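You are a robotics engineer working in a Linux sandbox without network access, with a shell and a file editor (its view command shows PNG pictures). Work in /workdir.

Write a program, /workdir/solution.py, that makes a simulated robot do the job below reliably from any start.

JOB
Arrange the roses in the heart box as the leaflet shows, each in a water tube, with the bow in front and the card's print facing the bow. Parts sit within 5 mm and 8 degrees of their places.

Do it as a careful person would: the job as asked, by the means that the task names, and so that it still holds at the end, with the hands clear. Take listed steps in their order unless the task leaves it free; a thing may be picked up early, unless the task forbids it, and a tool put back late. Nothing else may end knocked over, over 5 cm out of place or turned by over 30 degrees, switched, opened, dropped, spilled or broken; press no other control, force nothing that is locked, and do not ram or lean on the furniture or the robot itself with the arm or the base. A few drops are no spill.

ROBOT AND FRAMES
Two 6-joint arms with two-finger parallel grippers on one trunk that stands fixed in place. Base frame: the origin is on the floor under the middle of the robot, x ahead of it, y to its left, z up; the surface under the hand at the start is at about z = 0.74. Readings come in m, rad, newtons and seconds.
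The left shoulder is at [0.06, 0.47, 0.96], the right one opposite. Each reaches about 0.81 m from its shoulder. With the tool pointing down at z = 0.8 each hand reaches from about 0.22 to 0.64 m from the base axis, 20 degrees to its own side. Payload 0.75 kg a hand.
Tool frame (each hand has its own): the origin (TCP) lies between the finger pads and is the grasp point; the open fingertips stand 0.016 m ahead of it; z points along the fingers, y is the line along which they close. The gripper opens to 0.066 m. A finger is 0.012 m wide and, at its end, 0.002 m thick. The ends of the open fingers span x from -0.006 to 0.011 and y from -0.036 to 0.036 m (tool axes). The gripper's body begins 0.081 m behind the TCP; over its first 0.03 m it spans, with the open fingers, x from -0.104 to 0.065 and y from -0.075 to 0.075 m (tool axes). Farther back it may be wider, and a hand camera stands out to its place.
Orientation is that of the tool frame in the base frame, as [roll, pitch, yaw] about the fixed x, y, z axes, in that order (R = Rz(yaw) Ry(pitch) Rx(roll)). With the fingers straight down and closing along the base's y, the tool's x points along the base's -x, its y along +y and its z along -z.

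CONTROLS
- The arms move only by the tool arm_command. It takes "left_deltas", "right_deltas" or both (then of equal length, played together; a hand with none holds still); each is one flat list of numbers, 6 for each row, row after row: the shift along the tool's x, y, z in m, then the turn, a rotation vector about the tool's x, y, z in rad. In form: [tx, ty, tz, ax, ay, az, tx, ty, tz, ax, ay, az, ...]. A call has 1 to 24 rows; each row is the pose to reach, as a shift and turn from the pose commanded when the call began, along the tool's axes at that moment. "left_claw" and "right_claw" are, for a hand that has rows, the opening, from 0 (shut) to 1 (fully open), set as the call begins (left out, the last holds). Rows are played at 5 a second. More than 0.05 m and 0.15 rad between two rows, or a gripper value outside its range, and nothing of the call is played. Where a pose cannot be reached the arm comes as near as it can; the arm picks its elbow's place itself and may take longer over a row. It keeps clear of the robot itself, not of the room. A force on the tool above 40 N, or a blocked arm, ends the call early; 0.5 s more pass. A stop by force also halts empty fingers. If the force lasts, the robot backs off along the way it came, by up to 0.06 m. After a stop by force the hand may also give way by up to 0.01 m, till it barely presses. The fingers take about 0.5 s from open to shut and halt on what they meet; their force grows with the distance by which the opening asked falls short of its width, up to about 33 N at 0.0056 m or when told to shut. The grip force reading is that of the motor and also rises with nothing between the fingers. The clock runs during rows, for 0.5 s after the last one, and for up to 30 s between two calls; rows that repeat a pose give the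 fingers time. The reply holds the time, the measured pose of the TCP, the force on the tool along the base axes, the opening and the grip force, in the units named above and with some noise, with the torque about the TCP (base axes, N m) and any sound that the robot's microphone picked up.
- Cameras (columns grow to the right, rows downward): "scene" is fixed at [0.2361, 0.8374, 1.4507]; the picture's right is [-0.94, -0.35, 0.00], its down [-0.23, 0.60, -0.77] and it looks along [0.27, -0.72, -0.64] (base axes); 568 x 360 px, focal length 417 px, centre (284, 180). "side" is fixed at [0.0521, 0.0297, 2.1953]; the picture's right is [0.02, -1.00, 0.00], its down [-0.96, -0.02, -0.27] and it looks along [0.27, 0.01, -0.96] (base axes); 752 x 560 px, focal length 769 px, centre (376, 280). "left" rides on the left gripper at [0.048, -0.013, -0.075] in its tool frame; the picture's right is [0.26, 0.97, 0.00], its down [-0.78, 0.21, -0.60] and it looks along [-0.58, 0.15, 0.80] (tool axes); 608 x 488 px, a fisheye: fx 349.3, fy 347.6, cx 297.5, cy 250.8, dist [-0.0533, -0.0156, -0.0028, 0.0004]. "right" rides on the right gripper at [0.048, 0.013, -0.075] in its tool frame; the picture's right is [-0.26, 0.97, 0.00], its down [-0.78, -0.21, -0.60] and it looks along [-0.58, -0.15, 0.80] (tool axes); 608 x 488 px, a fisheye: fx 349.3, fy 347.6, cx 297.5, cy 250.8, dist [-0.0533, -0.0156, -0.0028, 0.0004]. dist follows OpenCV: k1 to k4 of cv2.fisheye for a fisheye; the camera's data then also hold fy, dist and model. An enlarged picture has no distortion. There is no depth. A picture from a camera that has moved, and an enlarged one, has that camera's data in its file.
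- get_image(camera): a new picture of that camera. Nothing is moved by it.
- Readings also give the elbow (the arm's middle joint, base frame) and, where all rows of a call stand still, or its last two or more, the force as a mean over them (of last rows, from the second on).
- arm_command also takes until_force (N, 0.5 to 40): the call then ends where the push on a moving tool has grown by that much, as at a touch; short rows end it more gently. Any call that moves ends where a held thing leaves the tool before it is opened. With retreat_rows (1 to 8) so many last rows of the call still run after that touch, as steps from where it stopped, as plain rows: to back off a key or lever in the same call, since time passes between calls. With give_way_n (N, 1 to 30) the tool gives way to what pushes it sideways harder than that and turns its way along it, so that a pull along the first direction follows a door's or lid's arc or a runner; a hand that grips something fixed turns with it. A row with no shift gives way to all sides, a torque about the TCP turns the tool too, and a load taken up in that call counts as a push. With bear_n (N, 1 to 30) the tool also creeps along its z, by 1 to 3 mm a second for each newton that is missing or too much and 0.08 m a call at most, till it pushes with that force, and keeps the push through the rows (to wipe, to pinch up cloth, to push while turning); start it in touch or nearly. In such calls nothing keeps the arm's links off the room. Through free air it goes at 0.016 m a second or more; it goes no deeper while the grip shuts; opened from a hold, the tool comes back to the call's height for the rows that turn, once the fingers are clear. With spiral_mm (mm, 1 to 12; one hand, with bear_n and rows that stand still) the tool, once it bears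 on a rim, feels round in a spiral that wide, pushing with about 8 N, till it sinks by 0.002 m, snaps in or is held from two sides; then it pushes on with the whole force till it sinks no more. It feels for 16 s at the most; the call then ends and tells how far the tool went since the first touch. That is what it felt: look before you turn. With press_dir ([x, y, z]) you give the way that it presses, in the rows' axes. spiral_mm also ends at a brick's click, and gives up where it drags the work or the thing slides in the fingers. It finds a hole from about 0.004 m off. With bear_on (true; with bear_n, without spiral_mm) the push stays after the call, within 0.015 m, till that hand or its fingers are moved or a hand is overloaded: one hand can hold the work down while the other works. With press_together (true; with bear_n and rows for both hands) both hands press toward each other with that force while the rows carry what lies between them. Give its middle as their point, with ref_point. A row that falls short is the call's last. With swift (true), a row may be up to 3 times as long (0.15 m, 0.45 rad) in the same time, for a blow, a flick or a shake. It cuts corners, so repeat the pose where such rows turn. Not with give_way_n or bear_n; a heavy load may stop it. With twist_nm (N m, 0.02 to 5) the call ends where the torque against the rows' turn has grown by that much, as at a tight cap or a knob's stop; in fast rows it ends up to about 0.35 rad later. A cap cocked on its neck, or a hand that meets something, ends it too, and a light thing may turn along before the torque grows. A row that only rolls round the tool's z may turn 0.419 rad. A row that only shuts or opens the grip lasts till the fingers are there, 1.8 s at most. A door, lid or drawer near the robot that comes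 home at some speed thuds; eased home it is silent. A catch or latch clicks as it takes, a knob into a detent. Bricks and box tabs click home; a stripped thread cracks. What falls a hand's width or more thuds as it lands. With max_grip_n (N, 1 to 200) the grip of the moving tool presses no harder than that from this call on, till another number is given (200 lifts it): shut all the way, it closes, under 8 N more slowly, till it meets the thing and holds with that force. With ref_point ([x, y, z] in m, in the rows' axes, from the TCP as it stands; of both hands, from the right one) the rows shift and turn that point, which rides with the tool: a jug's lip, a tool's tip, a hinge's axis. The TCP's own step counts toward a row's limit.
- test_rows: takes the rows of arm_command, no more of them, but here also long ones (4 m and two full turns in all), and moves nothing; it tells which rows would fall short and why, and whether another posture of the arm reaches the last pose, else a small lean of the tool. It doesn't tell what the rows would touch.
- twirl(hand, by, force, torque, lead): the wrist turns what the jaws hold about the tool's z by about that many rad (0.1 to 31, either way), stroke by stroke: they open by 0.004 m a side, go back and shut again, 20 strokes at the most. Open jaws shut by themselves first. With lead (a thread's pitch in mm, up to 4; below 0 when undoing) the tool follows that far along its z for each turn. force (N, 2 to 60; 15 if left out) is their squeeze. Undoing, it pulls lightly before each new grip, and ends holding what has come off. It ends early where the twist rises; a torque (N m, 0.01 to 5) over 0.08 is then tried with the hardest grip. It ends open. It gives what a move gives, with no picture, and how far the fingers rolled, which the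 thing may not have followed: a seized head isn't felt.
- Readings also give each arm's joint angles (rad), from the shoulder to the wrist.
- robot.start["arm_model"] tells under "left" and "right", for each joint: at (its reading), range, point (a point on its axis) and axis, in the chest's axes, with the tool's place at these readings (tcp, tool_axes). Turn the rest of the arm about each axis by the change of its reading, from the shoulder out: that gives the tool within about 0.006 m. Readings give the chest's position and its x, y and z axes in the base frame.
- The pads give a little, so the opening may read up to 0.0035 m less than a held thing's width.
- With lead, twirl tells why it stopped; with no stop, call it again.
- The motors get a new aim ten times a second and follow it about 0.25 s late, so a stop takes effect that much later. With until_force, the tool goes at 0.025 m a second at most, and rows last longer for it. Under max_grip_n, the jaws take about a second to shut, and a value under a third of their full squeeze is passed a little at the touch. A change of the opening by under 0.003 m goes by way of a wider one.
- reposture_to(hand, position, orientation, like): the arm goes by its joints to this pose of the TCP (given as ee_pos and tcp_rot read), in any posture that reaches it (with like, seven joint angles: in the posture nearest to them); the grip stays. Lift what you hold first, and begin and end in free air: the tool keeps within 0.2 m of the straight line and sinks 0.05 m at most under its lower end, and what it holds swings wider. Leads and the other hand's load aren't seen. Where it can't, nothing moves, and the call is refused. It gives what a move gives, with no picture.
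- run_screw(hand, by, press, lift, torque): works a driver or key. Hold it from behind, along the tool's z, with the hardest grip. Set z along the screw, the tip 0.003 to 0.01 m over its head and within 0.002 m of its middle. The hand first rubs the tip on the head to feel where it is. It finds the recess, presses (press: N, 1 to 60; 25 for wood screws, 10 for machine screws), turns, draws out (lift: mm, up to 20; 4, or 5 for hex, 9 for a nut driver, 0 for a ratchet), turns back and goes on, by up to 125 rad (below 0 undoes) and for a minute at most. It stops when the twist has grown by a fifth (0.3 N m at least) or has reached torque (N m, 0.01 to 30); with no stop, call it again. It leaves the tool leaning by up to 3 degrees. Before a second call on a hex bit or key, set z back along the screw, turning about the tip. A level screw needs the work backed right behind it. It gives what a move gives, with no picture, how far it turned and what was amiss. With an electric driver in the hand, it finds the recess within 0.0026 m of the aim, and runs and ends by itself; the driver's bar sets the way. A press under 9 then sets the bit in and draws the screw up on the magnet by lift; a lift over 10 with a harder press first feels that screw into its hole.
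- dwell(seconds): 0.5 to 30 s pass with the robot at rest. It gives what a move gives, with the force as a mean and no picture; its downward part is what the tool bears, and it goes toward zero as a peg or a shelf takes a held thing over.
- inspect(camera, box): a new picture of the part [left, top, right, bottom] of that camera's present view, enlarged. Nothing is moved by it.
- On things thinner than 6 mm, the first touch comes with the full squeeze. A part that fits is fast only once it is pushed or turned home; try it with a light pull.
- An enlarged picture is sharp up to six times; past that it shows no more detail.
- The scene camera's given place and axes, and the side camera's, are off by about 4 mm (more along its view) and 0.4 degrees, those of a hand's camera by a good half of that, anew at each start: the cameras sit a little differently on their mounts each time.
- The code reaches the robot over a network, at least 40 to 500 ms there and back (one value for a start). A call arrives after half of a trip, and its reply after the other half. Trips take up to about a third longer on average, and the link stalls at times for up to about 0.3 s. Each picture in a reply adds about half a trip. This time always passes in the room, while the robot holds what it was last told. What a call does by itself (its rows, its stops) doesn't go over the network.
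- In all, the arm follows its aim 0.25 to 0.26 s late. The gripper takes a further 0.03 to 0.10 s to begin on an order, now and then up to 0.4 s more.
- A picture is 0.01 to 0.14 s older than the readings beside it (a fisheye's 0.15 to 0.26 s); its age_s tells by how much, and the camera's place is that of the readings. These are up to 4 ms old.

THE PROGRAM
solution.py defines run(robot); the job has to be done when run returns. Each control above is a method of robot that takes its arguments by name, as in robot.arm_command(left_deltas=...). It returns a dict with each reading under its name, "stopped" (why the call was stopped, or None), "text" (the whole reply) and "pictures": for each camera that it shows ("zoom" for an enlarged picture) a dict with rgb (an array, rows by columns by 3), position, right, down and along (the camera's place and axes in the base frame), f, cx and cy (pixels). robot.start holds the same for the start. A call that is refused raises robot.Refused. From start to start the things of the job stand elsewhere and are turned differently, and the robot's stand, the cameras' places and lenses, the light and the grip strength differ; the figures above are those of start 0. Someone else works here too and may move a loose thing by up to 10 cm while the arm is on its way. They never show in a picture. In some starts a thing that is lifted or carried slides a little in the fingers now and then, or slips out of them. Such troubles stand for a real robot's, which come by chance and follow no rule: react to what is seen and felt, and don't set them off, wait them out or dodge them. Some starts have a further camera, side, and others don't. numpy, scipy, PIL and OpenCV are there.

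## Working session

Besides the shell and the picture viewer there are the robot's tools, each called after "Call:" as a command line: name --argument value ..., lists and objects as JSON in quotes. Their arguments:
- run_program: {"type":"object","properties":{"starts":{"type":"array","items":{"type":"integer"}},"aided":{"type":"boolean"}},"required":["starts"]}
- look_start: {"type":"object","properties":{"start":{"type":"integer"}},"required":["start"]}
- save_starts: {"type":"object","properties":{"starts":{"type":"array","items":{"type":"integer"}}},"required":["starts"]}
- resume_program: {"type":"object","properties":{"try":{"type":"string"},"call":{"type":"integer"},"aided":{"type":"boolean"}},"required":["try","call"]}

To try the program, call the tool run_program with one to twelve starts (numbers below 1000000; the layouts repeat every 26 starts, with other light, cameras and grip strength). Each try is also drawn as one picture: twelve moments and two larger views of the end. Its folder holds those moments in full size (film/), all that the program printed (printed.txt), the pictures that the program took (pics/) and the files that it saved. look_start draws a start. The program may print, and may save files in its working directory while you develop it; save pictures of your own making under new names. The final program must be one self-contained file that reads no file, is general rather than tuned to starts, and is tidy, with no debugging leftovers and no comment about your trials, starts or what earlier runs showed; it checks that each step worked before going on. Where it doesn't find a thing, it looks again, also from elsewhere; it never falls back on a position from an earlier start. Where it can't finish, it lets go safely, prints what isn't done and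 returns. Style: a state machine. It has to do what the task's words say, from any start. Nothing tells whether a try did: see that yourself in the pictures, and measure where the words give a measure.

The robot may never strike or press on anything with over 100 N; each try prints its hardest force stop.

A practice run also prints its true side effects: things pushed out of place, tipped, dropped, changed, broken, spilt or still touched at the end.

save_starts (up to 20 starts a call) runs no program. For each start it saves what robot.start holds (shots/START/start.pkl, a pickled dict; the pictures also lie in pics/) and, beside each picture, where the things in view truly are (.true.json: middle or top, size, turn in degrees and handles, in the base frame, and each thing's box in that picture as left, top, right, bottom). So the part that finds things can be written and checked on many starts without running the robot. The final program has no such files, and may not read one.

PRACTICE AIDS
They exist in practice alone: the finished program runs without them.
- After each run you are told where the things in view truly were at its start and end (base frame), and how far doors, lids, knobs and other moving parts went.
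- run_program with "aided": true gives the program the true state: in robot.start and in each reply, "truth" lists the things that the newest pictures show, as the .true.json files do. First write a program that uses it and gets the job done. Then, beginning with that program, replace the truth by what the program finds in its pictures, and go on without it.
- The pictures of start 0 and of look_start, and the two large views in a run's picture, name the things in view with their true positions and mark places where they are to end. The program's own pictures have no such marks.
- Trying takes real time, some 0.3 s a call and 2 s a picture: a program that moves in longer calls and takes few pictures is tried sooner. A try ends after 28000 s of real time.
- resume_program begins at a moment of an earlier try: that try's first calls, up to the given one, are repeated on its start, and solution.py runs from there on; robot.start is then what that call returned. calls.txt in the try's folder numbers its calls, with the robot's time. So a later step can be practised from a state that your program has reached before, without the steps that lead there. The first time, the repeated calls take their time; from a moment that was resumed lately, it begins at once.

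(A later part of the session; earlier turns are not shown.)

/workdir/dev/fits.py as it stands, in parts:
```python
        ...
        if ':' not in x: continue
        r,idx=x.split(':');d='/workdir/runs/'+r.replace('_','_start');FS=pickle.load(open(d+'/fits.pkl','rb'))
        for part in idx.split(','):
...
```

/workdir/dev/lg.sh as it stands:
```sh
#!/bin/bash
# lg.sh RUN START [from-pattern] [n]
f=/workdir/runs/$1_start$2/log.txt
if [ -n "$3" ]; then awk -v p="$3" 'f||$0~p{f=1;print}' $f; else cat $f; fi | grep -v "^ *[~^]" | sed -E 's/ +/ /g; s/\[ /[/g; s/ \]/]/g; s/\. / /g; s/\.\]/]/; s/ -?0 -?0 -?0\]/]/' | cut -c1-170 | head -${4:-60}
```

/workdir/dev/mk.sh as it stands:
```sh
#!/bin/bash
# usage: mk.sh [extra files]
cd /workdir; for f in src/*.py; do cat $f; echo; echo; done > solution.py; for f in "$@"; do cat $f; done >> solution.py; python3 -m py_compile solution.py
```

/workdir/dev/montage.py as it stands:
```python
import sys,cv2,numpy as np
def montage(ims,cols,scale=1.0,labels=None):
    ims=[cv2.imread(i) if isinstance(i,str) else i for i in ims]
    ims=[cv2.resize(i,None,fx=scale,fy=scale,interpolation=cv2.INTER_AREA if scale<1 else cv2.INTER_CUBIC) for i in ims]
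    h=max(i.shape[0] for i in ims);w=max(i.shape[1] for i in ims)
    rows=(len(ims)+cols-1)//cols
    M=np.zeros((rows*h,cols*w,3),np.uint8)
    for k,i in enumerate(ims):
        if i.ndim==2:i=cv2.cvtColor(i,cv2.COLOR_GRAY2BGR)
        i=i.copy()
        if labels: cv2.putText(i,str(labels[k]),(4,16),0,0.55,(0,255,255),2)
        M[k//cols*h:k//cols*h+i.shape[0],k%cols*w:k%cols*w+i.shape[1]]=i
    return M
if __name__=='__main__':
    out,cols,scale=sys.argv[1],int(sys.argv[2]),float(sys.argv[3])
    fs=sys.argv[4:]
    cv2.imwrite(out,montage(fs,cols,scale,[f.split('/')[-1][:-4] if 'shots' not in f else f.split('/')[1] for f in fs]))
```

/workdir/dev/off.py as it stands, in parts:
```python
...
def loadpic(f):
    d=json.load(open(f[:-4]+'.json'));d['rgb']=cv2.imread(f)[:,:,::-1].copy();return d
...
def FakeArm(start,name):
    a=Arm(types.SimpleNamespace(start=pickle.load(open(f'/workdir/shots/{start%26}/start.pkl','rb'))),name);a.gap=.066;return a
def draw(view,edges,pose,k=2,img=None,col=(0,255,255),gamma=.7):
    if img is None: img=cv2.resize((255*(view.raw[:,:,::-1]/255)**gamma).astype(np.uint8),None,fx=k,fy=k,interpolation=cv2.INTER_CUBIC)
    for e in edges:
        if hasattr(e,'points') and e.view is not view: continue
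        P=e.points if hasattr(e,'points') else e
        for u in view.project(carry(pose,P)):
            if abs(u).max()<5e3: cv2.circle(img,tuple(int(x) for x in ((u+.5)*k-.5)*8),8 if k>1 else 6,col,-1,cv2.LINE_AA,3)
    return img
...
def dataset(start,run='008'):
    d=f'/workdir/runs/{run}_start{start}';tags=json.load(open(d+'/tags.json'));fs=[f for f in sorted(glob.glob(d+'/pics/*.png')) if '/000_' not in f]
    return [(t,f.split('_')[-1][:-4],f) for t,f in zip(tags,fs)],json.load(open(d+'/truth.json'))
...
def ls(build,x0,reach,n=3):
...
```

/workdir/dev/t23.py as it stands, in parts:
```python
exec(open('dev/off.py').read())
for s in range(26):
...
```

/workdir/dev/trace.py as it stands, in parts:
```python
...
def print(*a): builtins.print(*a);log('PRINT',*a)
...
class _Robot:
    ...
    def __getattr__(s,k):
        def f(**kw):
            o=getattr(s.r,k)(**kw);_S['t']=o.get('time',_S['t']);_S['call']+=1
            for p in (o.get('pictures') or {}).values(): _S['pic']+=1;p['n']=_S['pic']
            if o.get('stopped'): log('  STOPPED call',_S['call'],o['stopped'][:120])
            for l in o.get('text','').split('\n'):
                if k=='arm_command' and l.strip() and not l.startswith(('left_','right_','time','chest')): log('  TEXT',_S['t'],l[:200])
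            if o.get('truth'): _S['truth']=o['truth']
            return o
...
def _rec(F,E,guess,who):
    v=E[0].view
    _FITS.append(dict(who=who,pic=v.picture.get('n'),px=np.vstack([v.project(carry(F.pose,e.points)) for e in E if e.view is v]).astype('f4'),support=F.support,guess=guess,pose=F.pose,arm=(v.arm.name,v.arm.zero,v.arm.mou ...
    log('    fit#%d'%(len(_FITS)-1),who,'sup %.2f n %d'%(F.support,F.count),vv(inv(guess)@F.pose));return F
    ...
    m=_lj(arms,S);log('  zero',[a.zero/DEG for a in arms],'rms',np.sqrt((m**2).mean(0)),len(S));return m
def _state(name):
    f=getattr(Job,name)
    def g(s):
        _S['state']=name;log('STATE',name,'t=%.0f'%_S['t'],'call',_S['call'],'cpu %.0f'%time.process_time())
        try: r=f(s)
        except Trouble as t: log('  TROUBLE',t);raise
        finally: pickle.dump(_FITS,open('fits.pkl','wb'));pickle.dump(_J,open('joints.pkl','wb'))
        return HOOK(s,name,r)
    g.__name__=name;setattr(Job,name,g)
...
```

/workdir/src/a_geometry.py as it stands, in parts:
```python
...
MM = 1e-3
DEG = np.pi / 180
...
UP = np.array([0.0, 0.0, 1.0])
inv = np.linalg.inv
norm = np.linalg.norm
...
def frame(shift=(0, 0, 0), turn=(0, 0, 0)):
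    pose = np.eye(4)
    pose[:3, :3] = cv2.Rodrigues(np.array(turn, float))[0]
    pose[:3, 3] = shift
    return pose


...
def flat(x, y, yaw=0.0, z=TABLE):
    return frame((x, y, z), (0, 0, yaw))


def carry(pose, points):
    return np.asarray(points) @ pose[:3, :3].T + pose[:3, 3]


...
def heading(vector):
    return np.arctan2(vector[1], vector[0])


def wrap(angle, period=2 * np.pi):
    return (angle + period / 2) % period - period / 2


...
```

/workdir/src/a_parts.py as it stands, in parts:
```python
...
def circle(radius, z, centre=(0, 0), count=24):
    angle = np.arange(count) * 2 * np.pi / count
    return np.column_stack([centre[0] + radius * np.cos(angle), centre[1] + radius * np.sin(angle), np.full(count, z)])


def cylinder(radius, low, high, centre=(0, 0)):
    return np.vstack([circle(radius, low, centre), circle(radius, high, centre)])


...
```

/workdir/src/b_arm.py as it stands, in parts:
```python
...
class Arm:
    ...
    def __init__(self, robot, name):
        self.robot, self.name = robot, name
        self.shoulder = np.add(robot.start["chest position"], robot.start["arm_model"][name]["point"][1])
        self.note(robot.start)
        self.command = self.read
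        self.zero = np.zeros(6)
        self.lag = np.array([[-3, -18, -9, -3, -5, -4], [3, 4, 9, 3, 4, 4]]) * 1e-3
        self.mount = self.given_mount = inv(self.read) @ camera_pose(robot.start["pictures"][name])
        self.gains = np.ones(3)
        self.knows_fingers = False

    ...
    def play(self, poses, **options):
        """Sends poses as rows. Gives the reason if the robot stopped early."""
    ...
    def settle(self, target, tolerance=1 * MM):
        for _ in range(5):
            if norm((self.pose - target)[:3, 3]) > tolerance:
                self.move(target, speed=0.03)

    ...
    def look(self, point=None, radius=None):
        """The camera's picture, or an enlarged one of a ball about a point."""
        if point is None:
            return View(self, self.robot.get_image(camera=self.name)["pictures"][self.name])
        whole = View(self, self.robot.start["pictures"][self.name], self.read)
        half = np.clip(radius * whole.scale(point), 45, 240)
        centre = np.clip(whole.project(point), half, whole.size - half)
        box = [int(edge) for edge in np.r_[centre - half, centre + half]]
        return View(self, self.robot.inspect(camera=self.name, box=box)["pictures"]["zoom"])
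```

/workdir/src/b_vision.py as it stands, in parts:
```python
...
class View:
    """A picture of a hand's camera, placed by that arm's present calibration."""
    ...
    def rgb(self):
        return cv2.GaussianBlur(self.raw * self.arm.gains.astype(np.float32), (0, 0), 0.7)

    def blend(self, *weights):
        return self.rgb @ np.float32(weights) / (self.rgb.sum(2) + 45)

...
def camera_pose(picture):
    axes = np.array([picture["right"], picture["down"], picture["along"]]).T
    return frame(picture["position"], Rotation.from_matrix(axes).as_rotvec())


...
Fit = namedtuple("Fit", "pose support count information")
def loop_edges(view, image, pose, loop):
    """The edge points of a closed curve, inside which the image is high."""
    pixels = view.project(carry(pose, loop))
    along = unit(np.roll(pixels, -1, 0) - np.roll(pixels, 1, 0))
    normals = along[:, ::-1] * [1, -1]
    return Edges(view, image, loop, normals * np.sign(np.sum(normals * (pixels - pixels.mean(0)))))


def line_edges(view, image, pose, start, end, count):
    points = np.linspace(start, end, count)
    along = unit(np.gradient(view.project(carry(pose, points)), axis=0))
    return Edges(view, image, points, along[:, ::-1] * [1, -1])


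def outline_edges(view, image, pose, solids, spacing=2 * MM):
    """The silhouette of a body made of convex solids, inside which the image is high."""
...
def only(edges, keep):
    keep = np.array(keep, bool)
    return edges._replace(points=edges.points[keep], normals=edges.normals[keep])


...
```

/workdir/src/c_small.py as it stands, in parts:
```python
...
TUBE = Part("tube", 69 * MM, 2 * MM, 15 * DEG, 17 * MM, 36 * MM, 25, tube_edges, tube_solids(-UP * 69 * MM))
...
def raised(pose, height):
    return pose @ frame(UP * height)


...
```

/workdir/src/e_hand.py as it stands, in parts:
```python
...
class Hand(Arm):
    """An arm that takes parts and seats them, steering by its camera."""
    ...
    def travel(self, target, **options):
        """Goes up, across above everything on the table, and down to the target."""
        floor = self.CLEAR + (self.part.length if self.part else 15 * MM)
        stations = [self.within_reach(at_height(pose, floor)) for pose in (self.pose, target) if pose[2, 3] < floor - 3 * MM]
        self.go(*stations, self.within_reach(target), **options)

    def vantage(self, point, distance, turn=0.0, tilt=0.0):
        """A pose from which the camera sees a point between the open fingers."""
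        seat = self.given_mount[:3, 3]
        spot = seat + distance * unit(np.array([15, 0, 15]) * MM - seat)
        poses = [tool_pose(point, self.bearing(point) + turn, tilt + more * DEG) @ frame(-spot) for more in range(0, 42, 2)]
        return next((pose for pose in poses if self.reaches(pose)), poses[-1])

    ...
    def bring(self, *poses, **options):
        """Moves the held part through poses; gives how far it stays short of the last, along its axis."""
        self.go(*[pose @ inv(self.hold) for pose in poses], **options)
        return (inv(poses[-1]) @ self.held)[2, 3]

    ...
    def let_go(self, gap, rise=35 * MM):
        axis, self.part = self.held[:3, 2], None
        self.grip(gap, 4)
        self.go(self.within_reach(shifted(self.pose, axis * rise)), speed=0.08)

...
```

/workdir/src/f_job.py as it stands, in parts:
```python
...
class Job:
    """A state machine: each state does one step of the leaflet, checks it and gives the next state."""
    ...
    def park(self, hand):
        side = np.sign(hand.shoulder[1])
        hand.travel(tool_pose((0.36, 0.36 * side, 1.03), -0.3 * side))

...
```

```bash
cd /workdir; sed -i "s/('left_','right_','time','chest')/('left','right','time','chest')/" dev/trace.py; sed -i 's/grep -v "^ \*\[~^\]"/grep -v "^ *[~^]\\|joints allow"/' dev/lg.sh; dev/lg.sh 011 8 "" 14; echo; dev/lg.sh 011 11 zero 12;  echo; dev/lg.sh 011 0 "STATE take_tube t=134" 30; echo; dev/lg.sh 011 2 "STATE lay_ins" 32;  echo; dev/lg.sh 011 12 "STATE take_ins" 60 | grep -v travel
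```

```text
STATE survey t=0 call 0 cpu 0
 move right travel [1.6 -1.8 -5.4 -0.8 -0.1 -0.2] gap 65.9
 TROUBLE the tubes is not to be seen
STATE survey t=10 call 9 cpu 1
 move right travel [2.2 3 5.7 0.6 -0.9 -0] gap 65.9
 move right travel [1 0.4 -3.9 -0.3 0.2 0] gap 65.9
 fit#0 recognise tubes sup 0.80 n 205 [3.4 0.5 3.6 1.7 -4.5 0.2]
 move right travel [5 -5 -7.9 -1 0.2 -0.3] gap 65.9
 fit#1 recognise tubes sup 0.90 n 284 [1.6 -0.1 8 1.7 -3.9 -0.6]
 move right travel [3.7 -3.3 -0.2 -0.4 0.2 -0.5] gap 65.9
 fit#2 recognise tubes sup 0.88 n 298 [2 -0.7 5.1 1.6 -3.7 1.1]
 move right travel [4.3 1.3 2.5 0.4 -1.2 0.1] gap 65.9
 fit#3 recognise tubes sup 0.78 n 218 [2.6 8.4 -3.3 -0.3 -2.5 0.3]
 TROUBLE the rose rack is not to be seen

 zero [array([-0.5, 0.1, -0.4, 1.9, -0.7, -0.8]), array([0.4, 0.2, -0.2, -0.4, -0.4, 0.7])] rms [3.9 3.9 1.3 4.7 3 2.5] 10
 fit#22 recognise pick block sup 0.78 n 89 [-2.5 -0.3 -2.3 1.3 7 2.9]
 fit#23 recognise pick block sup 0.96 n 99 [-2.2 0.3 0.8 -1.7 5.2 -1.6]
 fit#24 recognise pick block sup 0.98 n 99 [-0.7 0.8 0.2 -0.1 2.4 2.7]
 fit#25 recognise pick block sup 0.96 n 78 [-1.4 1.7 4.1 1.5 3.9 2.3]
STATE take_insert t=50 call 40 cpu 8
 fit#26 recognise pick block sup 0.72 n 85 [-1.6 2.1 1.3 0 0 -1]
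 fit#27 recognise box sup 0.86 n 131 [-3.2 -1.1 0.4 0 0 2.8]
 move left travel [1.3 0.4 -3.8 -0.2 0.3 0.2] gap 66.0
 fit#28 recognise insert sup 0.64 n 297 [0.4 -1.9 -0.2 0 0 -1]
 fit#29 recognise insert sup 0.67 n 297 [0.8 0.2 0.4 0 0 -6.7]
 fit#30 take_insert sup 0.32 n 166 [3.6 -2.3 -2.5 0 0 -1.8]

STATE take_tube t=134 call 86 cpu 11
 move left travel [0.4 -3.1 6.5 -0.3 -1.2 -0.4] gap 40.5
 fit#41 examine sup 0.97 n 73 [-1.5 -0.8 1.7 0.9 -0.3 0]
 settle [1.6 -0.8 0.6 -0.1 -0.1 0.3]
 grip 19.2
 move left take [-0.6 0.3 0.8 -0.4 -0.1 -0] gap 19.2
STATE set_tube t=149 call 96 cpu 12
 move left travel [0.2 0.8 -4.3 -1 0.6 0.7] gap 19.2
 fit#42 sight sup 0.33 n 69 [-1.3 -0.5 0.4 -0.9 -3 0]
 TROUBLE the tube sits wrong in the fingers
STATE set_tube t=154 call 98 cpu 12
 move left travel [-0.9 -4.4 -1.9 -1 -0 -0.1] gap 19.2
 fit#43 sight sup 0.34 n 70 [-1.9 0.1 0.8 -0.8 -3.7 -0]
 TROUBLE the tube sits wrong in the fingers
STATE set_tube t=157 call 100 cpu 12
 fit#44 sight sup 0.81 n 67 [-2.2 -0.5 0.2 -1.4 3.3 -0]
 fit#45 sight sup 0.85 n 21 [1.4 1.4 0]
 move left bring [-1 -0.8 -6.7 -0.2 0.4 -0.2] gap 19.2
 fit#46 sight sup 0.61 n 71 [-0.6 0.3 0.7 -0.5 1.7 0]
 fit#47 sight sup 0.92 n 24 [-0.8 0.4 0]
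 move left bring [0.6 -1.8 3.7 -0.4 -0.1 -0.2] gap 19.2
 settle [0.6 -0.5 0.4 0.1 -0.3 -0.1]
 move left bring [4.1 -1.1 13.1 -0.6 -1.4 0.2] gap 19.0
 fit#48 sight sup 0.63 n 69 [-0.2 -0.4 0.3 0.6 1.6 0]
 fit#49 sight sup 0.88 n 26 [0.8 -0.4 0]
 fit#50 sight sup 0.66 n 68 [-0.2 -0 0 0.5 -1.3 0]
 fit#51 sight sup 0.72 n 40 [0.6 0.3 0]
 settle [-0.6 -0.4 0.3 0 -0.1 -0.1]
 move left bring [5.1 -0.2 12.8 -0.1 -1.4 -0.1] gap 19.2
 fit#52 sight sup 0.44 n 66 [-1.9 -0.5 0.5 1.6 -5.1 -0]

STATE lay_insert t=76 call 52 cpu 10
 fit#40 lay_insert sup 0.97 n 76 [-0.2 0.1 -0.4 0.4 -0 -0.1]
 move left lay_insert [1.6 0.1 -0.7 -0.1 -0.3 0.1] gap 22.9
 move left bring [1.5 0.4 -4.4 0.2 0.3 0.1] gap 22.9
 move left bring [-1.1 0.9 -2.4 0.2 0.4 0.1] gap 22.9
 fit#41 recognise box sup 0.68 n 162 [-3.5 5.2 3.4 0 0 -0.3]
 fit#42 check_insert sup 0.98 n 117 [2.7 1.8 -0.7 0 0.2 0.1]
 TRUTH heart box [0.473, 0.211, 0.783] -91.0 0 [0.74, 0.826]
 TRUTH tube insert [0.471, 0.212, 0.769] -91.0 0 [0.744, 0.794]
[504.9 213.8 740 0 0 -0.2]
STATE take_tube t=98 call 64 cpu 11
 fit#43 examine sup 0.96 n 74 [-1.2 0.1 1.5 0.9 -0.2 0]
 settle [-0.3 0.3 -0.7 -0.1 -0.1 -0.2]
 grip 19.1
 move left take [1.1 -0.5 -0.2 -0.2 -0.2 -0.2] gap 19.1
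STATE set_tube t=109 call 71 cpu 11
 fit#44 sight sup 0.41 n 67 [-5.7 -0.8 -1.4 0.5 -5.6 0]
 TROUBLE the tube sits wrong in the fingers
STATE set_tube t=112 call 73 cpu 11
 fit#45 sight sup 0.43 n 67 [-5.3 -0.5 -1 0.6 -4.6 0]
 TROUBLE the tube sits wrong in the fingers
STATE set_tube t=115 call 75 cpu 11
 fit#46 sight sup 0.48 n 66 [-2.1 0.5 -0.2 -0.1 -3.1 -0]
 fit#47 sight sup 1.00 n 40 [-0.1 -0.2 0]
 settle [-0 0.4 -0.5]
 move left bring [-0 0.4 0.7] gap 18.8
 move left bring [3.4 -1.5 10.1 -0.7 -1 0.1] gap 14.8
 move left let_go [-0.7 0.4 -8.2 0.4 0.7 -0] gap 25.8
 fit#48 examine sup 0.53 n 54 [-1 -0.2 0.1 -0.2 0.1 0]
STATE take_tube t=127 call 83 cpu 11
 fit#49 examine sup 0.97 n 75 [-1.4 0 1.4 0.8 -0.2 -0]
 settle [0.2 0.2 0.3 0.1 0 -0.1]

STATE take_insert t=53 call 40 cpu 9
 fit#32 recognise pick block sup 0.98 n 82 [-1.1 -0.1 2.4 0 0 2]
 fit#33 recognise box sup 0.86 n 159 [1.5 -1.1 -1.6 0 0 -1.8]
 fit#34 recognise insert sup 0.98 n 271 [-1.3 -0.9 1.7]
 fit#35 recognise insert sup 0.62 n 288 [-5.6 -1.8 0.9]
 fit#36 recognise insert sup 0.98 n 271 [-1.3 2 1.7 0 0 6]
 fit#37 take_insert sup 0.96 n 171 [0.7 0.4 1.9]
 settle [-0.7 0.4 -1.7 -0.2 0.1 -0.3]
 grip 23.2
 move left take_insert [-2.1 0 -16.5 0 1.5 -0.1] gap 23.2
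STATE lay_insert t=75 call 56 cpu 10
 fit#38 lay_insert sup 1.00 n 65 [0.1 0.4 0.1 -0.1 -0.5 0.1]
 move left lay_insert [0.5 -0.4 3.5 -0 -0.2 0] gap 23.2
 move left bring [-1.4 -2.6 -1.2 -0.5 0.4 -0] gap 23.2
 move left bring [-3 -2.5 0.2 -0.5 0.3 0.1] gap 23.2
 move left let_go [-2.9 0.3 -5.3 -0.4 0.8 0.1] gap 38.4
 fit#39 recognise box sup 0.76 n 149 [-1.4 -1.1 5.3 0 0 -0.7]
 fit#40 check_insert sup 0.36 n 96 [3.2 2.6 -1 -1.3 -0.3 2.2]
 TROUBLE the insert does not lie flat in the box
STATE take_insert t=99 call 68 cpu 11
 fit#41 recognise pick block sup 0.94 n 83 [-2.7 1.5 2 0 0 2.2]
 fit#42 recognise box sup 0.67 n 159 [-0.3 -0.3 4]
 fit#43 recognise insert sup 0.98 n 252 [0.8 -2.2 5.2 0 0 -1.3]
 fit#44 recognise insert sup 0.60 n 282 [-1.1 1.9 4.3 0 0 0.7]
 fit#45 recognise insert sup 0.60 n 282 [-1.1 2 4.3 0 0 -1.3]
 fit#46 recognise insert sup 0.98 n 252 [0.9 -2.2 5.2 0 0 0.7]
 fit#47 recognise insert sup 0.95 n 281 [-1.6 -0.6 4.5 0 0 -1.4]
 fit#48 recognise insert sup 0.67 n 274 [-5.2 0.4 2.8 0 0 0.6]
 fit#49 recognise insert sup 0.95 n 281 [-1.5 -0.6 4.5 0 0 0.6]
 fit#50 take_insert sup 0.96 n 169 [-0.4 0.2 5 0 0 0.1]
 settle [-0.6 -0.1 -0.7 0 0 0.1]
 grip 21.9
STATE lay_insert t=121 call 86 cpu 12
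 fit#51 lay_insert sup 0.96 n 73 [0.1 -0 1.8 0 -0.1 -0.2]
 move left lay_insert [0.9 -0.8 1 0.2 -0 -0] gap 21.9
 move left bring [2 -1 2 -0.2 -0.2 -0.3] gap 21.9
 move left bring [-0.4 -2.3 0.5 -0.1 0.1 -0.2] gap 21.9
 fit#52 recognise box sup 0.61 n 150 [-2 -0.8 4.3 0 0 1.1]
 fit#53 check_insert sup 0.35 n 96 [1.8 4 0.1 -0.5 0.3 2]
 TROUBLE the insert does not lie flat in the box
STATE take_insert t=138 call 97 cpu 13
 fit#54 recognise pick block sup 0.96 n 83 [-0.1 1.8 2.9 0 0 1.9]
 fit#55 recognise box sup 0.72 n 162 [-0.1 -0.1 3.5 0 0 0.7]
 fit#56 recognise insert sup 0.79 n 246 [-3.1 -4.1 4.6 0 0 -0.3]
 fit#57 recognise insert sup 0.79 n 246 [-3.1 -1.3 4.6 0 0 1.7]
 fit#58 take_insert sup 0.94 n 160 [1.3 -0.7 5.8 0 0 0.2]
 settle [0.8 -0.6 1.4 0 -0.1 -0.3]
 grip 22.8
 move left take_insert [1.3 1.8 -7.6 -0.1 0.7 -0.3] gap 22.8
STATE lay_insert t=160 call 115 cpu 14
 fit#59 lay_insert sup 0.96 n 64 [1.2 0.3 1 0.1 -0.3 0.2]
 move left lay_insert [0.7 3.7 0.3 -0.1 -0.2 0.4] gap 22.8
```

```bash
cd /workdir; python3 dev/fits.py 011_0:37,38,39,40,42,44,45 011_2:44,46,48 011_12:39,40 -w -s 400 -c 4
```

```text
(no output)
```

View /workdir/out/a.png

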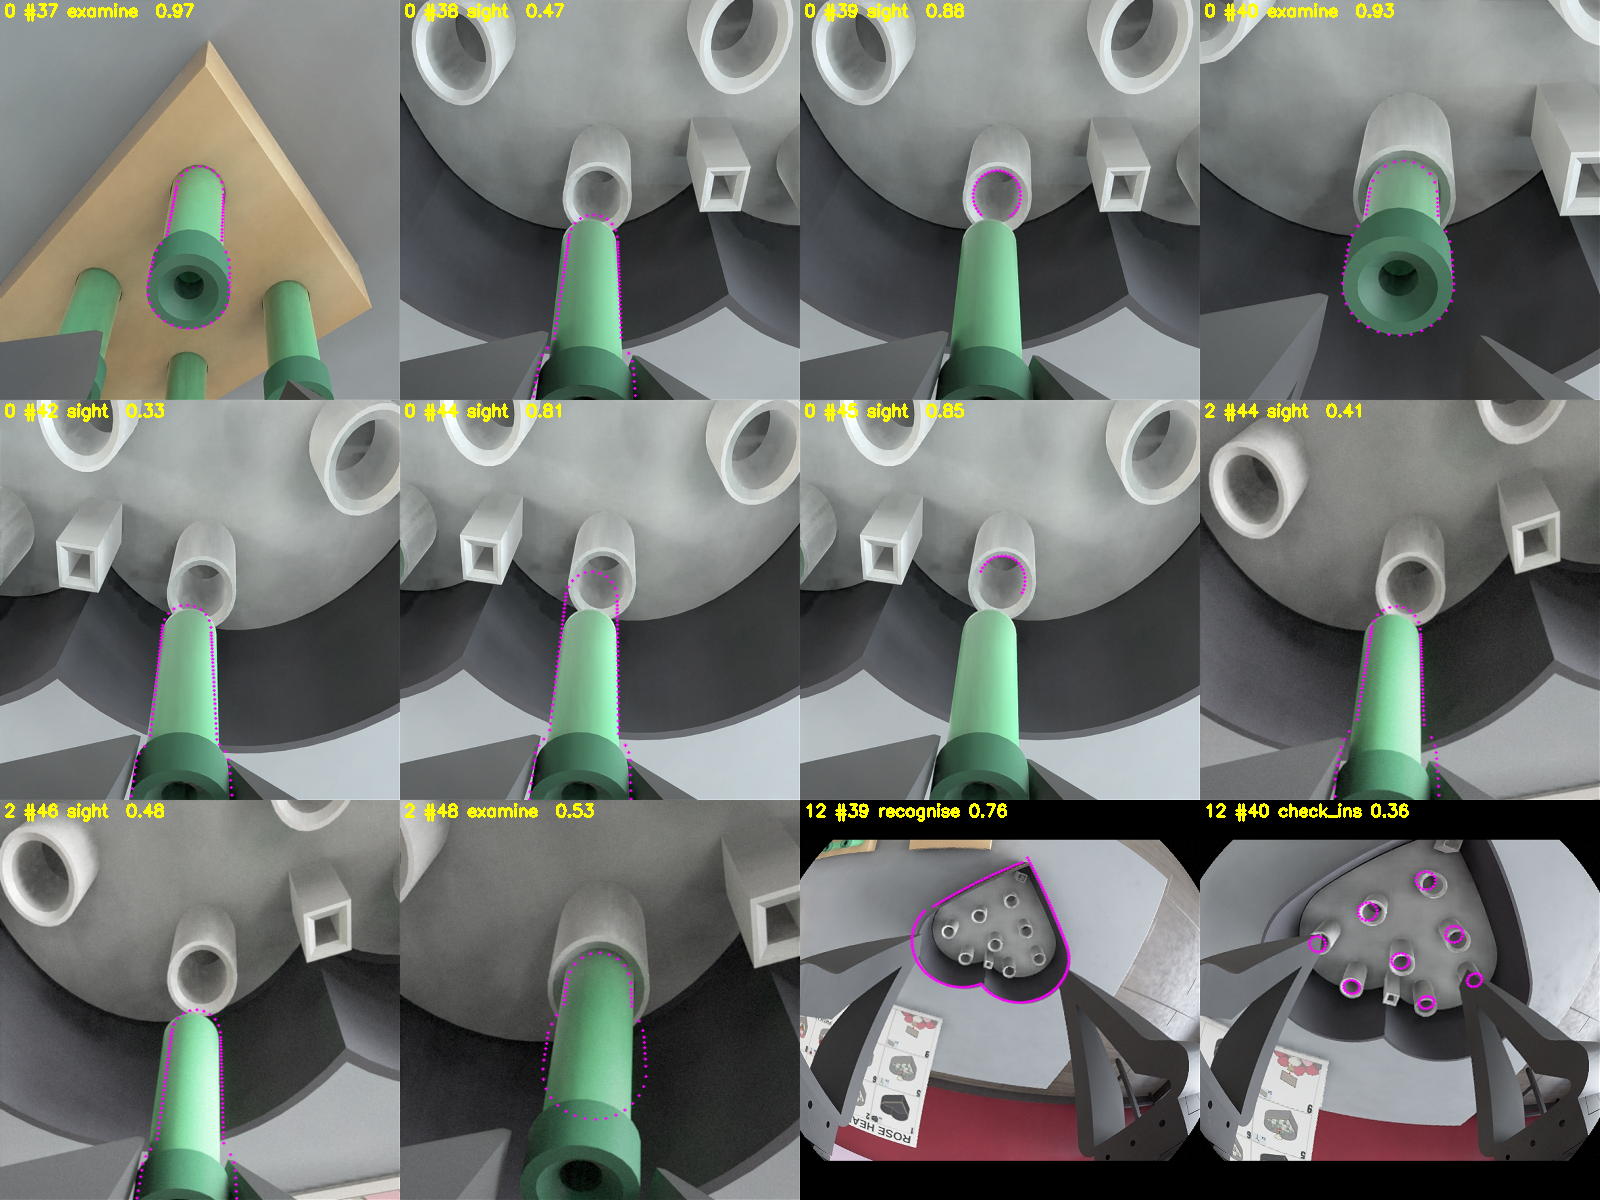

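```bash
cd /workdir; cat >> dev/off.py <<'E'
import functools
@functools.lru_cache(None)
def rundata(r):
    d='/workdir/runs/'+r.replace('_','_start')
    return pickle.load(open(d+'/fits.pkl','rb')),[f for f in sorted(glob.glob(d+'/pics/*.png'),key=lambda f:int(f.split('/')[-1].split('_')[0])) if '/000_' not in f]
def load(r,i,pic=None):
    FS,P=rundata(r);F=FS[i];a=FakeArm(0,F['arm'][0]);_,a.zero,a.mount,a.gains,a.gap,a.given_mount=F['arm'];a.knows_fingers=True
    return View(a,loadpic(P[(pic or F['pic'])-1])),F
def show(ims,cols=4,size=400,labels=None):
    o=[]
    for im in ims:
        if im.dtype!=np.uint8: im=np.clip(im*255,0,255).astype(np.uint8)
        if im.ndim==2: im=cv2.cvtColor(im,cv2.COLOR_GRAY2BGR)
        f=size/max(im.shape[:2]);o.append(cv2.resize(im,None,fx=f,fy=f,interpolation=cv2.INTER_AREA if f<1 else cv2.INTER_CUBIC))
    cv2.imwrite('/workdir/out/a.png',montage(o,min(cols,len(o)),1,labels or ['']*len(o)))
E
grep -h -A12 '"capped water tube"' shots/0/pics/000_side.true.json | head -30 | tr -d ' \n' | cut -c1-900; echo; cat > dev/t24.py <<'E'
exec(open('dev/off.py').read())
ims=[]
for r,i in(('011_0',38),('011_0',44),('011_2',44)):
    v,F=load(r,i);print(v.size,v.focal);ims+=[draw(v,TUBE.edges(v,F['guess'],0),F['guess'],1),v.green,v.blend(-3,6,-3)]
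    print(v.rgb[v.size[1]*3//4,::12].astype(int)[18:34].tolist())
show(ims,3,480)
E
python3 dev/t24.py
```

```text
{"time_s":0.0,"things":[{"name":"heartbox","centre":[0.541,0.025,0.783],"size":[0.233,0.216,0.086],"yaw":-86.0,"tilt":0,"foot_top_z":[0.74,0.826],"box":[323,166,446,287]},{"name":"tubeinsert","centre":[0.587,0.368,0.765],"size":[0.223,0.204,0.05],"yaw":-77.0,"tilt":0,"foot_top_z":[0.74,0.79],"box":[157,157,268,256]},{"name":"cappedwatertube","centre":[0.328,0.103,0.785],"size":[0.019,0.019,0.075],"yaw":-86.0,"tilt":0,"foot_top_z":[0.748,0.823],"box":[334,325,345,340]},{"name":"shortredrose","centre":[0.54,-0.278,0.81],"size":[0.052,0.052,0.123],"yaw":-101.0,"tilt":1,"foot_top_z":[0.748,0.872],"box":[538,206,565,233]},{"name":"cappedwatertube","centre":[0.331,0.055,0.785],"size":[0.019,0.019,0.075],"yaw":-86.0,"tilt":0,"foot_top_z":[0.748,0.823],"box":[361,324,372,339]},{"name":"shortpinkrose","centre":[0.476,-0.186,0.81],"size":[0.052,0.052,0.123],"yaw":-54.0,"tilt":1,"foot_top_z":[0.748

[608 608] [681.1 681.1]
[[35, 35, 37], [34, 33, 35], [58, 104, 65], [65, 109, 72], [67, 108, 74], [74, 126, 85], [82, 142, 97], [102, 175, 120], [117, 201, 142], [134, 220, 162], [26, 27, 27], [28, 29, 29], [28, 28, 29], [30, 30, 29], [29, 29, 29], [29, 28, 29]]
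[608 608] [670.7 670.7]
[[62, 62, 66], [57, 58, 62], [92, 137, 97], [89, 131, 94], [90, 135, 96], [95, 150, 106], [102, 168, 117], [115, 198, 137], [134, 229, 162], [149, 251, 185], [39, 41, 41], [40, 40, 41], [39, 40, 41], [40, 40, 41], [40, 40, 41], [43, 41, 42]]
[608 608] [691.2 691.2]
[[33, 33, 36], [30, 33, 33], [51, 88, 57], [54, 95, 61], [65, 123, 79], [92, 177, 117], [114, 207, 147], [143, 224, 175], [175, 235, 198], [192, 240, 208], [31, 56, 35], [23, 32, 25], [22, 27, 22], [22, 25, 23], [23, 24, 24], [27, 28, 26]]
```

View /workdir/out/a.png

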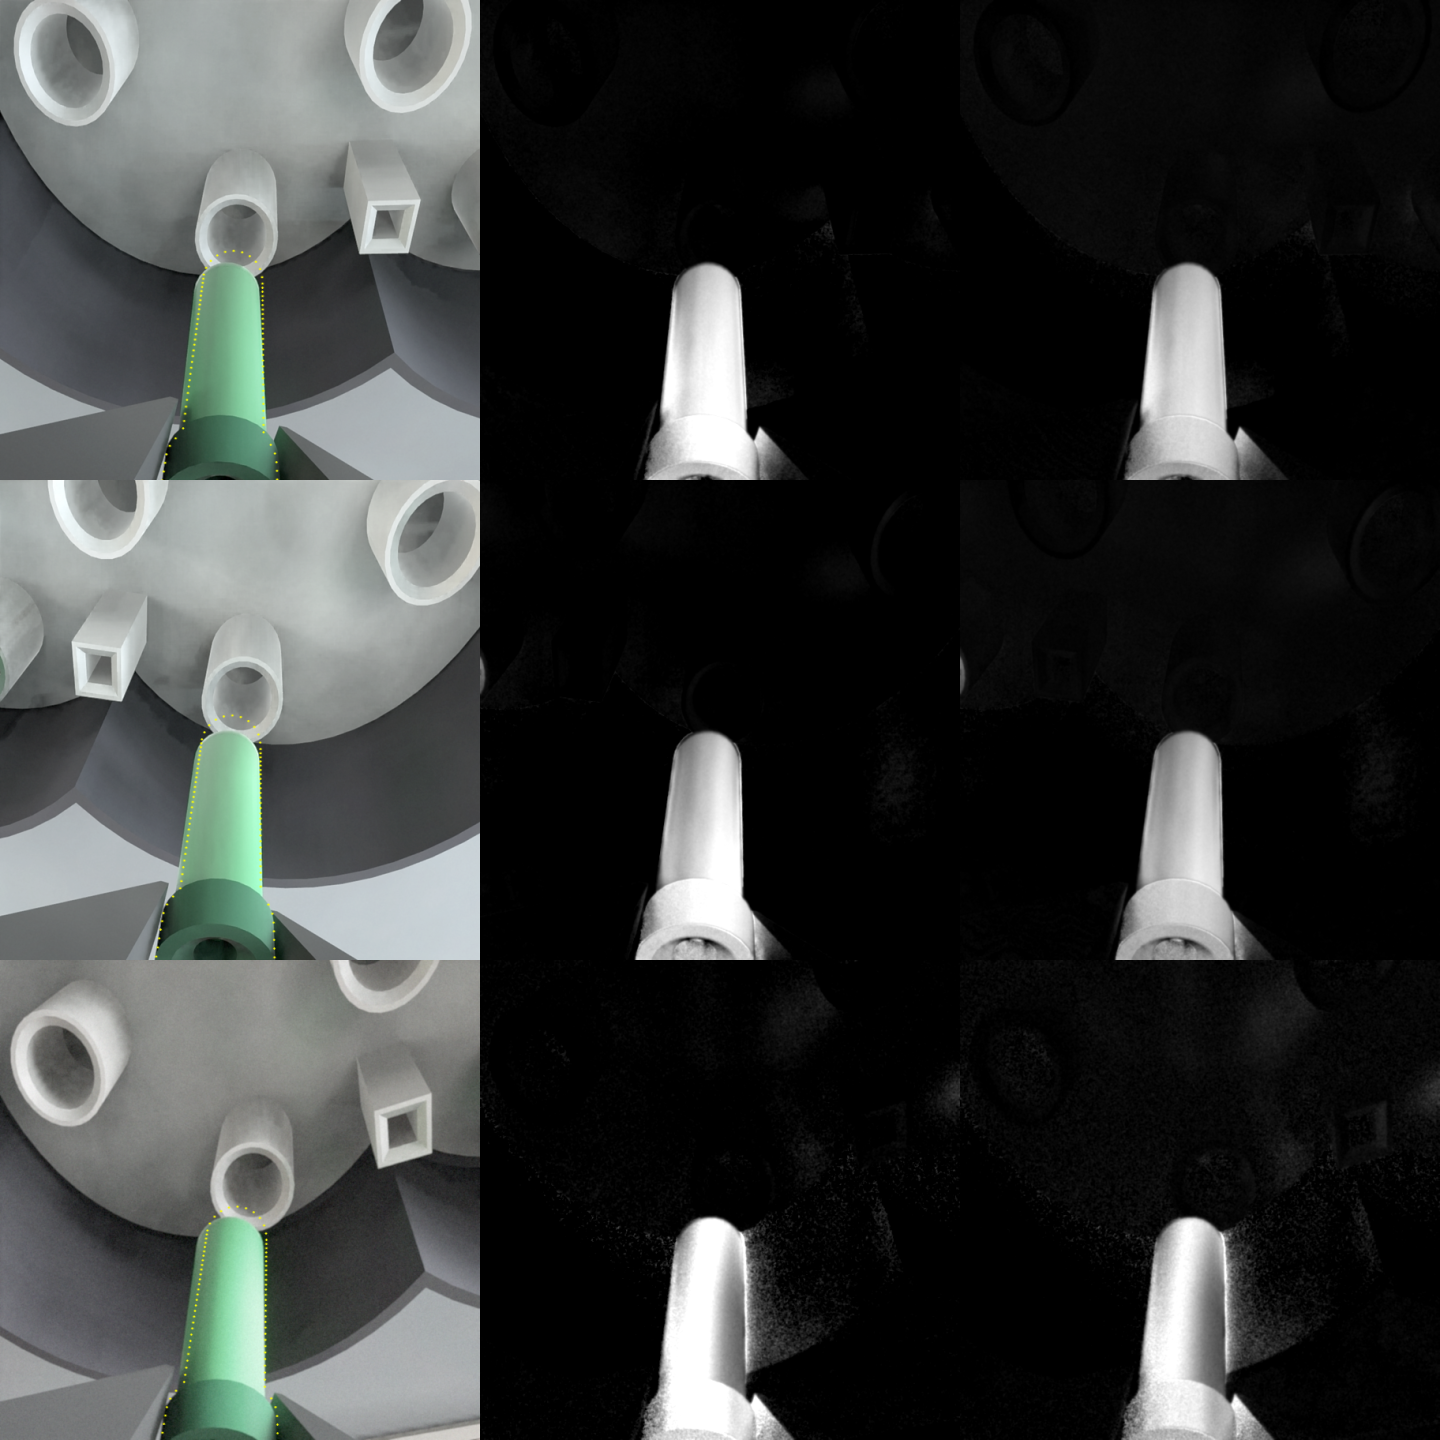

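```bash
cd /workdir; cat > dev/t25.py <<'E'
exec(open('dev/off.py').read())
ims=[]
for r in('011_0','011_2','011_12','011_19'):
  FS,_=rundata(r);n=0;last=None
  for i,F in enumerate(FS):
    if F['who'].startswith('sight') and FS[i-1]['who'].startswith('exam'):
        v,F=load(r,i)
        def build(x):
            p=F['guess']@frame(x[:3]*MM*[1,1,.3],np.r_[x[3:5],0]*DEG);L=69
            sol=[np.vstack([circle((x[5]-x[6])*MM,-L*MM),cylinder(x[5]*MM,(x[6]-L)*MM,-14*MM)])]
            eye=carry(inv(p),v.eye);a=heading(eye);h=np.arccos(x[5]*MM/norm(eye[:2]))
            E=[line_edges(v,v.colour,p,*[[x[5]*MM*np.cos(a+s*h),x[5]*MM*np.sin(a+s*h),z*MM] for z in(-60,-16)],14) for s in(1,-1)]
            def arc(rad,z,w):
                c=carry(flat(0,0,a,0),circle(rad*MM,z*MM,count=48));return only(loop_edges(v,v.colour,p,c),abs(wrap(np.arange(48)*np.pi/24))<w)
            E+=[arc(x[5],1-L,1.2),arc(9.5,x[7],1.1),arc(9.5,6,1.1)]
            return [(e,p) for e in E]
        x=ls(build,[0,-.5,0,-.7,2,7.75,1,-5],2.5*MM,4);print(r,i,x);b=build(x);ims.append(draw(v,[e for e,p in b],b[0][1],1)[250:,130:480])
show(ims[:8],4,330)
E
python3 dev/t25.py
```

```text
011_0 38 [-4.91 -0.88 19.89 -1.17 -0.53  7.26  1.   -6.22]
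011_0 42 [-0.88 -0.79 -2.48 -0.97  1.48  7.5   1.   -3.86]
011_2 44 [-0.19 -0.38  2.19 -1.35  2.43  7.65  1.   -4.12]
011_2 50 [-1.06 -0.57  0.66 -0.49  1.11  7.79  1.   -4.42]
011_12 63 [-1.38  0.17  1.3  -1.62  0.89  7.8   1.   -4.57]
011_19 40 [-1.75 -0.12  4.01 -1.23  0.94  7.9   1.   -4.85]
011_19 48 [ 0.79  0.2   0.22 -3.16  0.34  8.24  1.   -5.4 ]
```

View /workdir/out/a.png

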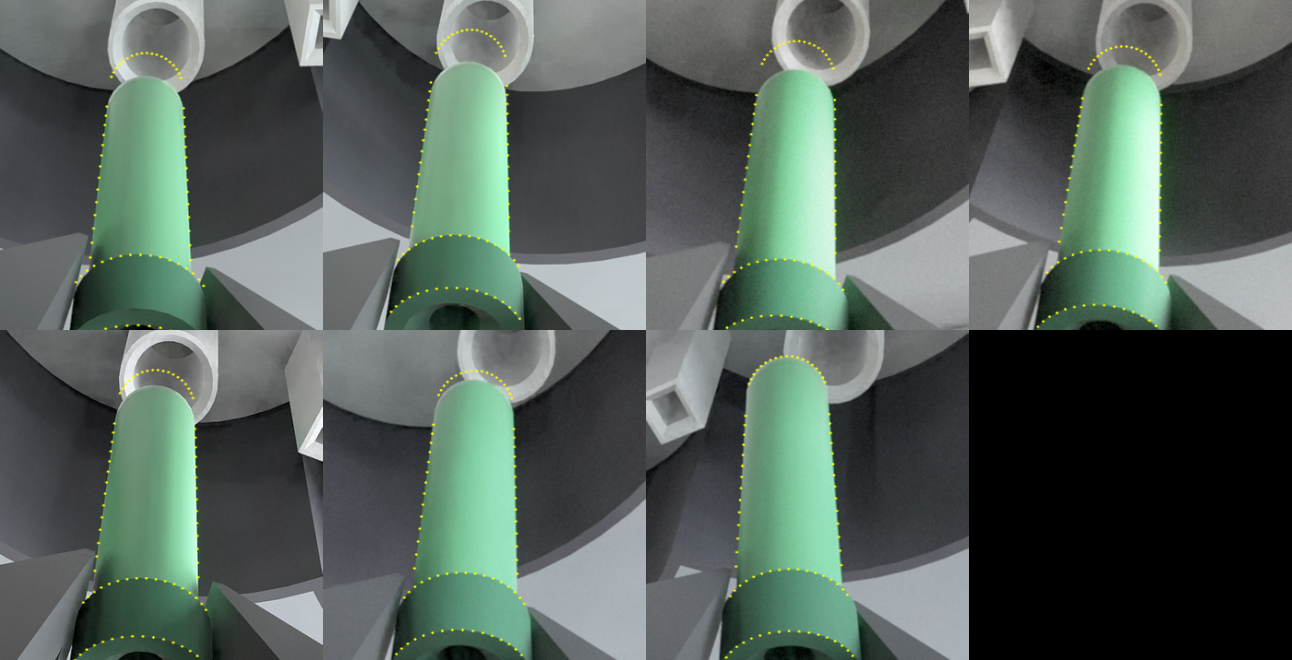

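```bash
cd /workdir; python3 - <<'E'
p='src/b_arm.py';s=open(p).read()
s=s.replace('''        self.mount = self.given_mount = inv(self.read) @ camera_pose(robot.start["pictures"][name])
''','''        self.camera = robot.start["pictures"][name]
        self.mount = self.given_mount = inv(self.read) @ camera_pose(self.camera)
''').replace('View(self, self.robot.start["pictures"][self.name], self.read)','View(self, self.camera, self.read)')
open(p,'w').write(s)
p='dev/trace.py';s=open(p).read()
s=s.replace("def _state(name):","""import io
_ST={}
class _P(pickle.Pickler):
    def persistent_id(s,o):
        if isinstance(o,_Robot): return 'robot'
        if isinstance(o,np.ndarray) and o.shape==(488,608,3): return 'rgb'
        if isinstance(o,(Part,type,type(log))):
            for k,v in globals().items():
                if v is o: return k
def _dump(o):
    b=io.BytesIO();_P(b).dump({k:(('hand',vars(v)) if isinstance(v,Hand) else v) for k,v in vars(o).items()});return b.getvalue()
def _restore(job,robot,b):
    class U(pickle.Unpickler):
        def persistent_load(s,k): return robot if k=='robot' else np.zeros((488,608,3),'u1') if k=='rgb' else globals()[k]
    for k,v in U(io.BytesIO(b)).load().items():
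        if type(v) is tuple and v and type(v[0]) is str and v[0]=='hand': h=Hand.__new__(Hand);vars(h).update(v[1]);v=h
        setattr(job,k,v)
def _state(name):""")
s=s.replace("        try: r=f(s)\n","        _ST[_S['call']]=name,_dump(s);pickle.dump(_ST,open('states.pkl','wb'))\n        try: r=f(s)\n")
open(p,'w').write(s)
E
cat > dev/resume.py <<'E'
"""resume.py RUN_START CALL [state] -> dev/_resume.py"""
import sys,pickle,base64,zlib
S=pickle.load(open('/workdir/runs/'+sys.argv[1].replace('_','_start',1)+'/states.pkl','rb'));c=int(sys.argv[2]);n,b=S[c]
if len(sys.argv)>3: n=sys.argv[3]
open('/workdir/dev/_resume.py','w').write(f'''
import base64,zlib
_S['call']={c}
Job.__init__=lambda s,r:_restore(s,r,zlib.decompress(base64.b64decode({base64.b64encode(zlib.compress(b))!r})))
Job.survey=Job.{n}
''')
E
cat > dev/h2.py <<'E'
def sideview(job,part):
    L,R=job.left,job.right;back=L.held
    L.travel(flat(.36,.05,-60*DEG,1.06)@inv(L.hold))
    for t in(0,-45):
        tip=carry(L.held,-UP*part.length);R.travel(R.vantage(tip+UP*.02,.16,t*DEG*.5,62*DEG));R.play([R.command]*2)
        for p,r in((tip+UP*.01,.025),(tip+UP*part.length*.55,part.length*.7)):
            v=R.look(p,r);_rec(Fit(L.held,0,0,0),[outline_edges(v,v.light,L.held,part.body)],L.held,'side')
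    v=L.look(tip+UP*.03,.06);_rec(Fit(L.held,0,0,0),[outline_edges(v,v.light,L.held,part.body)],L.held,'own')
    job.park(R);L.travel(back@inv(L.hold));L.settle(back@inv(L.hold),.5*MM);L.bring(raised(back,-.024),speed=.03,free=False);L.let_go(L.gap+.012)
def HOOK(job,name,r):
    if name=='survey': return job.take_tube
    sideview(job,job.left.part)
    return {'take_tube':job.take_holder,'take_holder':job.take_bow}.get(name)
E
dev/mk.sh dev/trace.py dev/h2.py
```

```text
(no output)
```

Call:
run_program --starts '[0,2]' --aided true

```text
start 0: the program ran to its end; ended at 184 s after 125 calls; force stops 0; side effects: none; picture: runs/012_start0/film.png
truly, at the start (base frame, m): heart box middle [0.541, 0.025, 0.783], turned -86.0 degrees; tube insert middle [0.587, 0.368, 0.765], turned -77.0 degrees; capped water tube middle [0.328, 0.103, 0.785], turned -86.0 degrees; short red rose middle [0.54, -0.278, 0.81], turned -101.0 degrees; capped water tube middle [0.331, 0.055, 0.785], turned -86.0 degrees; short pink rose middle [0.476, -0.186, 0.81], turned -54.0 degrees; capped water tube middle [0.334, 0.008, 0.785], turned -86.0 degrees; short pink rose middle [0.618, -0.294, 0.81], turned -7.0 degrees; capped water tube middle [0.337, -0.04, 0.785], turned -86.0 degrees; short white rose middle [0.447, -0.342, 0.81], turned 40.0 degrees; capped water tube middle [0.376, 0.107, 0.785], turned -86.0 degrees; short red rose middle [0.526, -0.357, 0.81], turned 87.0 degrees; capped water tube middle [0.379, 0.059, 0.785], turned -86.0 degrees; short red rose middle [0.463, -0.263, 0.81], turned 134.0 degrees; capped water tube middle [0.382, 0.011, 0.785], turned -86.0 degrees; short red rose middle [0.604, -0.373, 0.81], turned -179.0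 degrees
truly, at the end (base frame, m): heart box middle [0.541, 0.025, 0.783], turned -86.0 degrees; tube insert middle [0.587, 0.368, 0.765], turned -77.0 degrees; capped water tube middle [0.328, 0.103, 0.785], turned -88.0 degrees; short red rose middle [0.54, -0.278, 0.81], turned -101.0 degrees; capped water tube middle [0.331, 0.055, 0.785], turned -86.0 degrees; short pink rose middle [0.476, -0.186, 0.81], turned -54.0 degrees; capped water tube middle [0.334, 0.008, 0.785], turned -86.0 degrees; short pink rose middle [0.618, -0.294, 0.81], turned -7.0 degrees; capped water tube middle [0.337, -0.04, 0.785], turned -86.0 degrees; short white rose middle [0.447, -0.342, 0.81], turned 40.0 degrees; capped water tube middle [0.376, 0.107, 0.785], turned -86.0 degrees; short red rose middle [0.526, -0.357, 0.81], turned 87.0 degrees; capped water tube middle [0.379, 0.059, 0.785], turned -86.0 degrees; short red rose middle [0.463, -0.263, 0.81], turned 134.0 degrees; capped water tube middle [0.382, 0.011, 0.785], turned -86.0 degrees; short red rose middle [0.604, -0.373, 0.81], turned -179.0 degrees

start 2: the program ran to its end; ended at 181 s after 131 calls; force stops 0; side effects: none; picture: runs/012_start2/film.png
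truly, at the start (base frame, m): heart box middle [0.501, 0.163, 0.783], turned -106.0 degrees; tube insert middle [0.513, 0.523, 0.765], turned -177.0 degrees; capped water tube middle [0.255, 0.189, 0.785], turned -88.0 degrees; short red rose middle [0.51, -0.138, 0.81], turned -64.0 degrees; capped water tube middle [0.257, 0.141, 0.785], turned -88.0 degrees; short pink rose middle [0.403, -0.104, 0.81], turned -17.0 degrees; capped water tube middle [0.258, 0.093, 0.785], turned -88.0 degrees; short pink rose middle [0.582, -0.104, 0.81], turned 30.0 degrees; capped water tube middle [0.259, 0.045, 0.785], turned -88.0 degrees; short white rose middle [0.475, -0.245, 0.81], turned 77.0 degrees; capped water tube middle [0.303, 0.19, 0.785], turned -88.0 degrees; short red rose middle [0.547, -0.209, 0.81], turned 124.0 degrees; capped water tube middle [0.305, 0.142, 0.785], turned -88.0 degrees; short red rose middle [0.439, -0.173, 0.81], turned 172.0 degrees; capped water tube middle [0.306, 0.094, 0.785], turned -88.0 degrees; short red rose middle [0.618, -0.175, 0.81], turned -142.0 degrees
truly, at the end (base frame, m): heart box middle [0.501, 0.163, 0.783], turned -106.0 degrees; tube insert middle [0.513, 0.523, 0.765], turned -177.0 degrees; capped water tube middle [0.256, 0.189, 0.785], turned -89.0 degrees; short red rose middle [0.51, -0.138, 0.81], turned -64.0 degrees; capped water tube middle [0.257, 0.141, 0.785], turned -88.0 degrees; short pink rose middle [0.403, -0.104, 0.81], turned -17.0 degrees; capped water tube middle [0.258, 0.093, 0.785], turned -88.0 degrees; short pink rose middle [0.582, -0.104, 0.81], turned 30.0 degrees; capped water tube middle [0.259, 0.045, 0.785], turned -88.0 degrees; short white rose middle [0.475, -0.245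, 0.81], turned 77.0 degrees; capped water tube middle [0.303, 0.19, 0.785], turned -88.0 degrees; short red rose middle [0.547, -0.209, 0.81], turned 124.0 degrees; capped water tube middle [0.305, 0.142, 0.785], turned -88.0 degrees; short red rose middle [0.439, -0.173, 0.81], turned 172.0 degrees; capped water tube middle [0.306, 0.094, 0.785], turned -88.0 degrees; short red rose middle [0.618, -0.175, 0.81], turned -142.0 degrees
```

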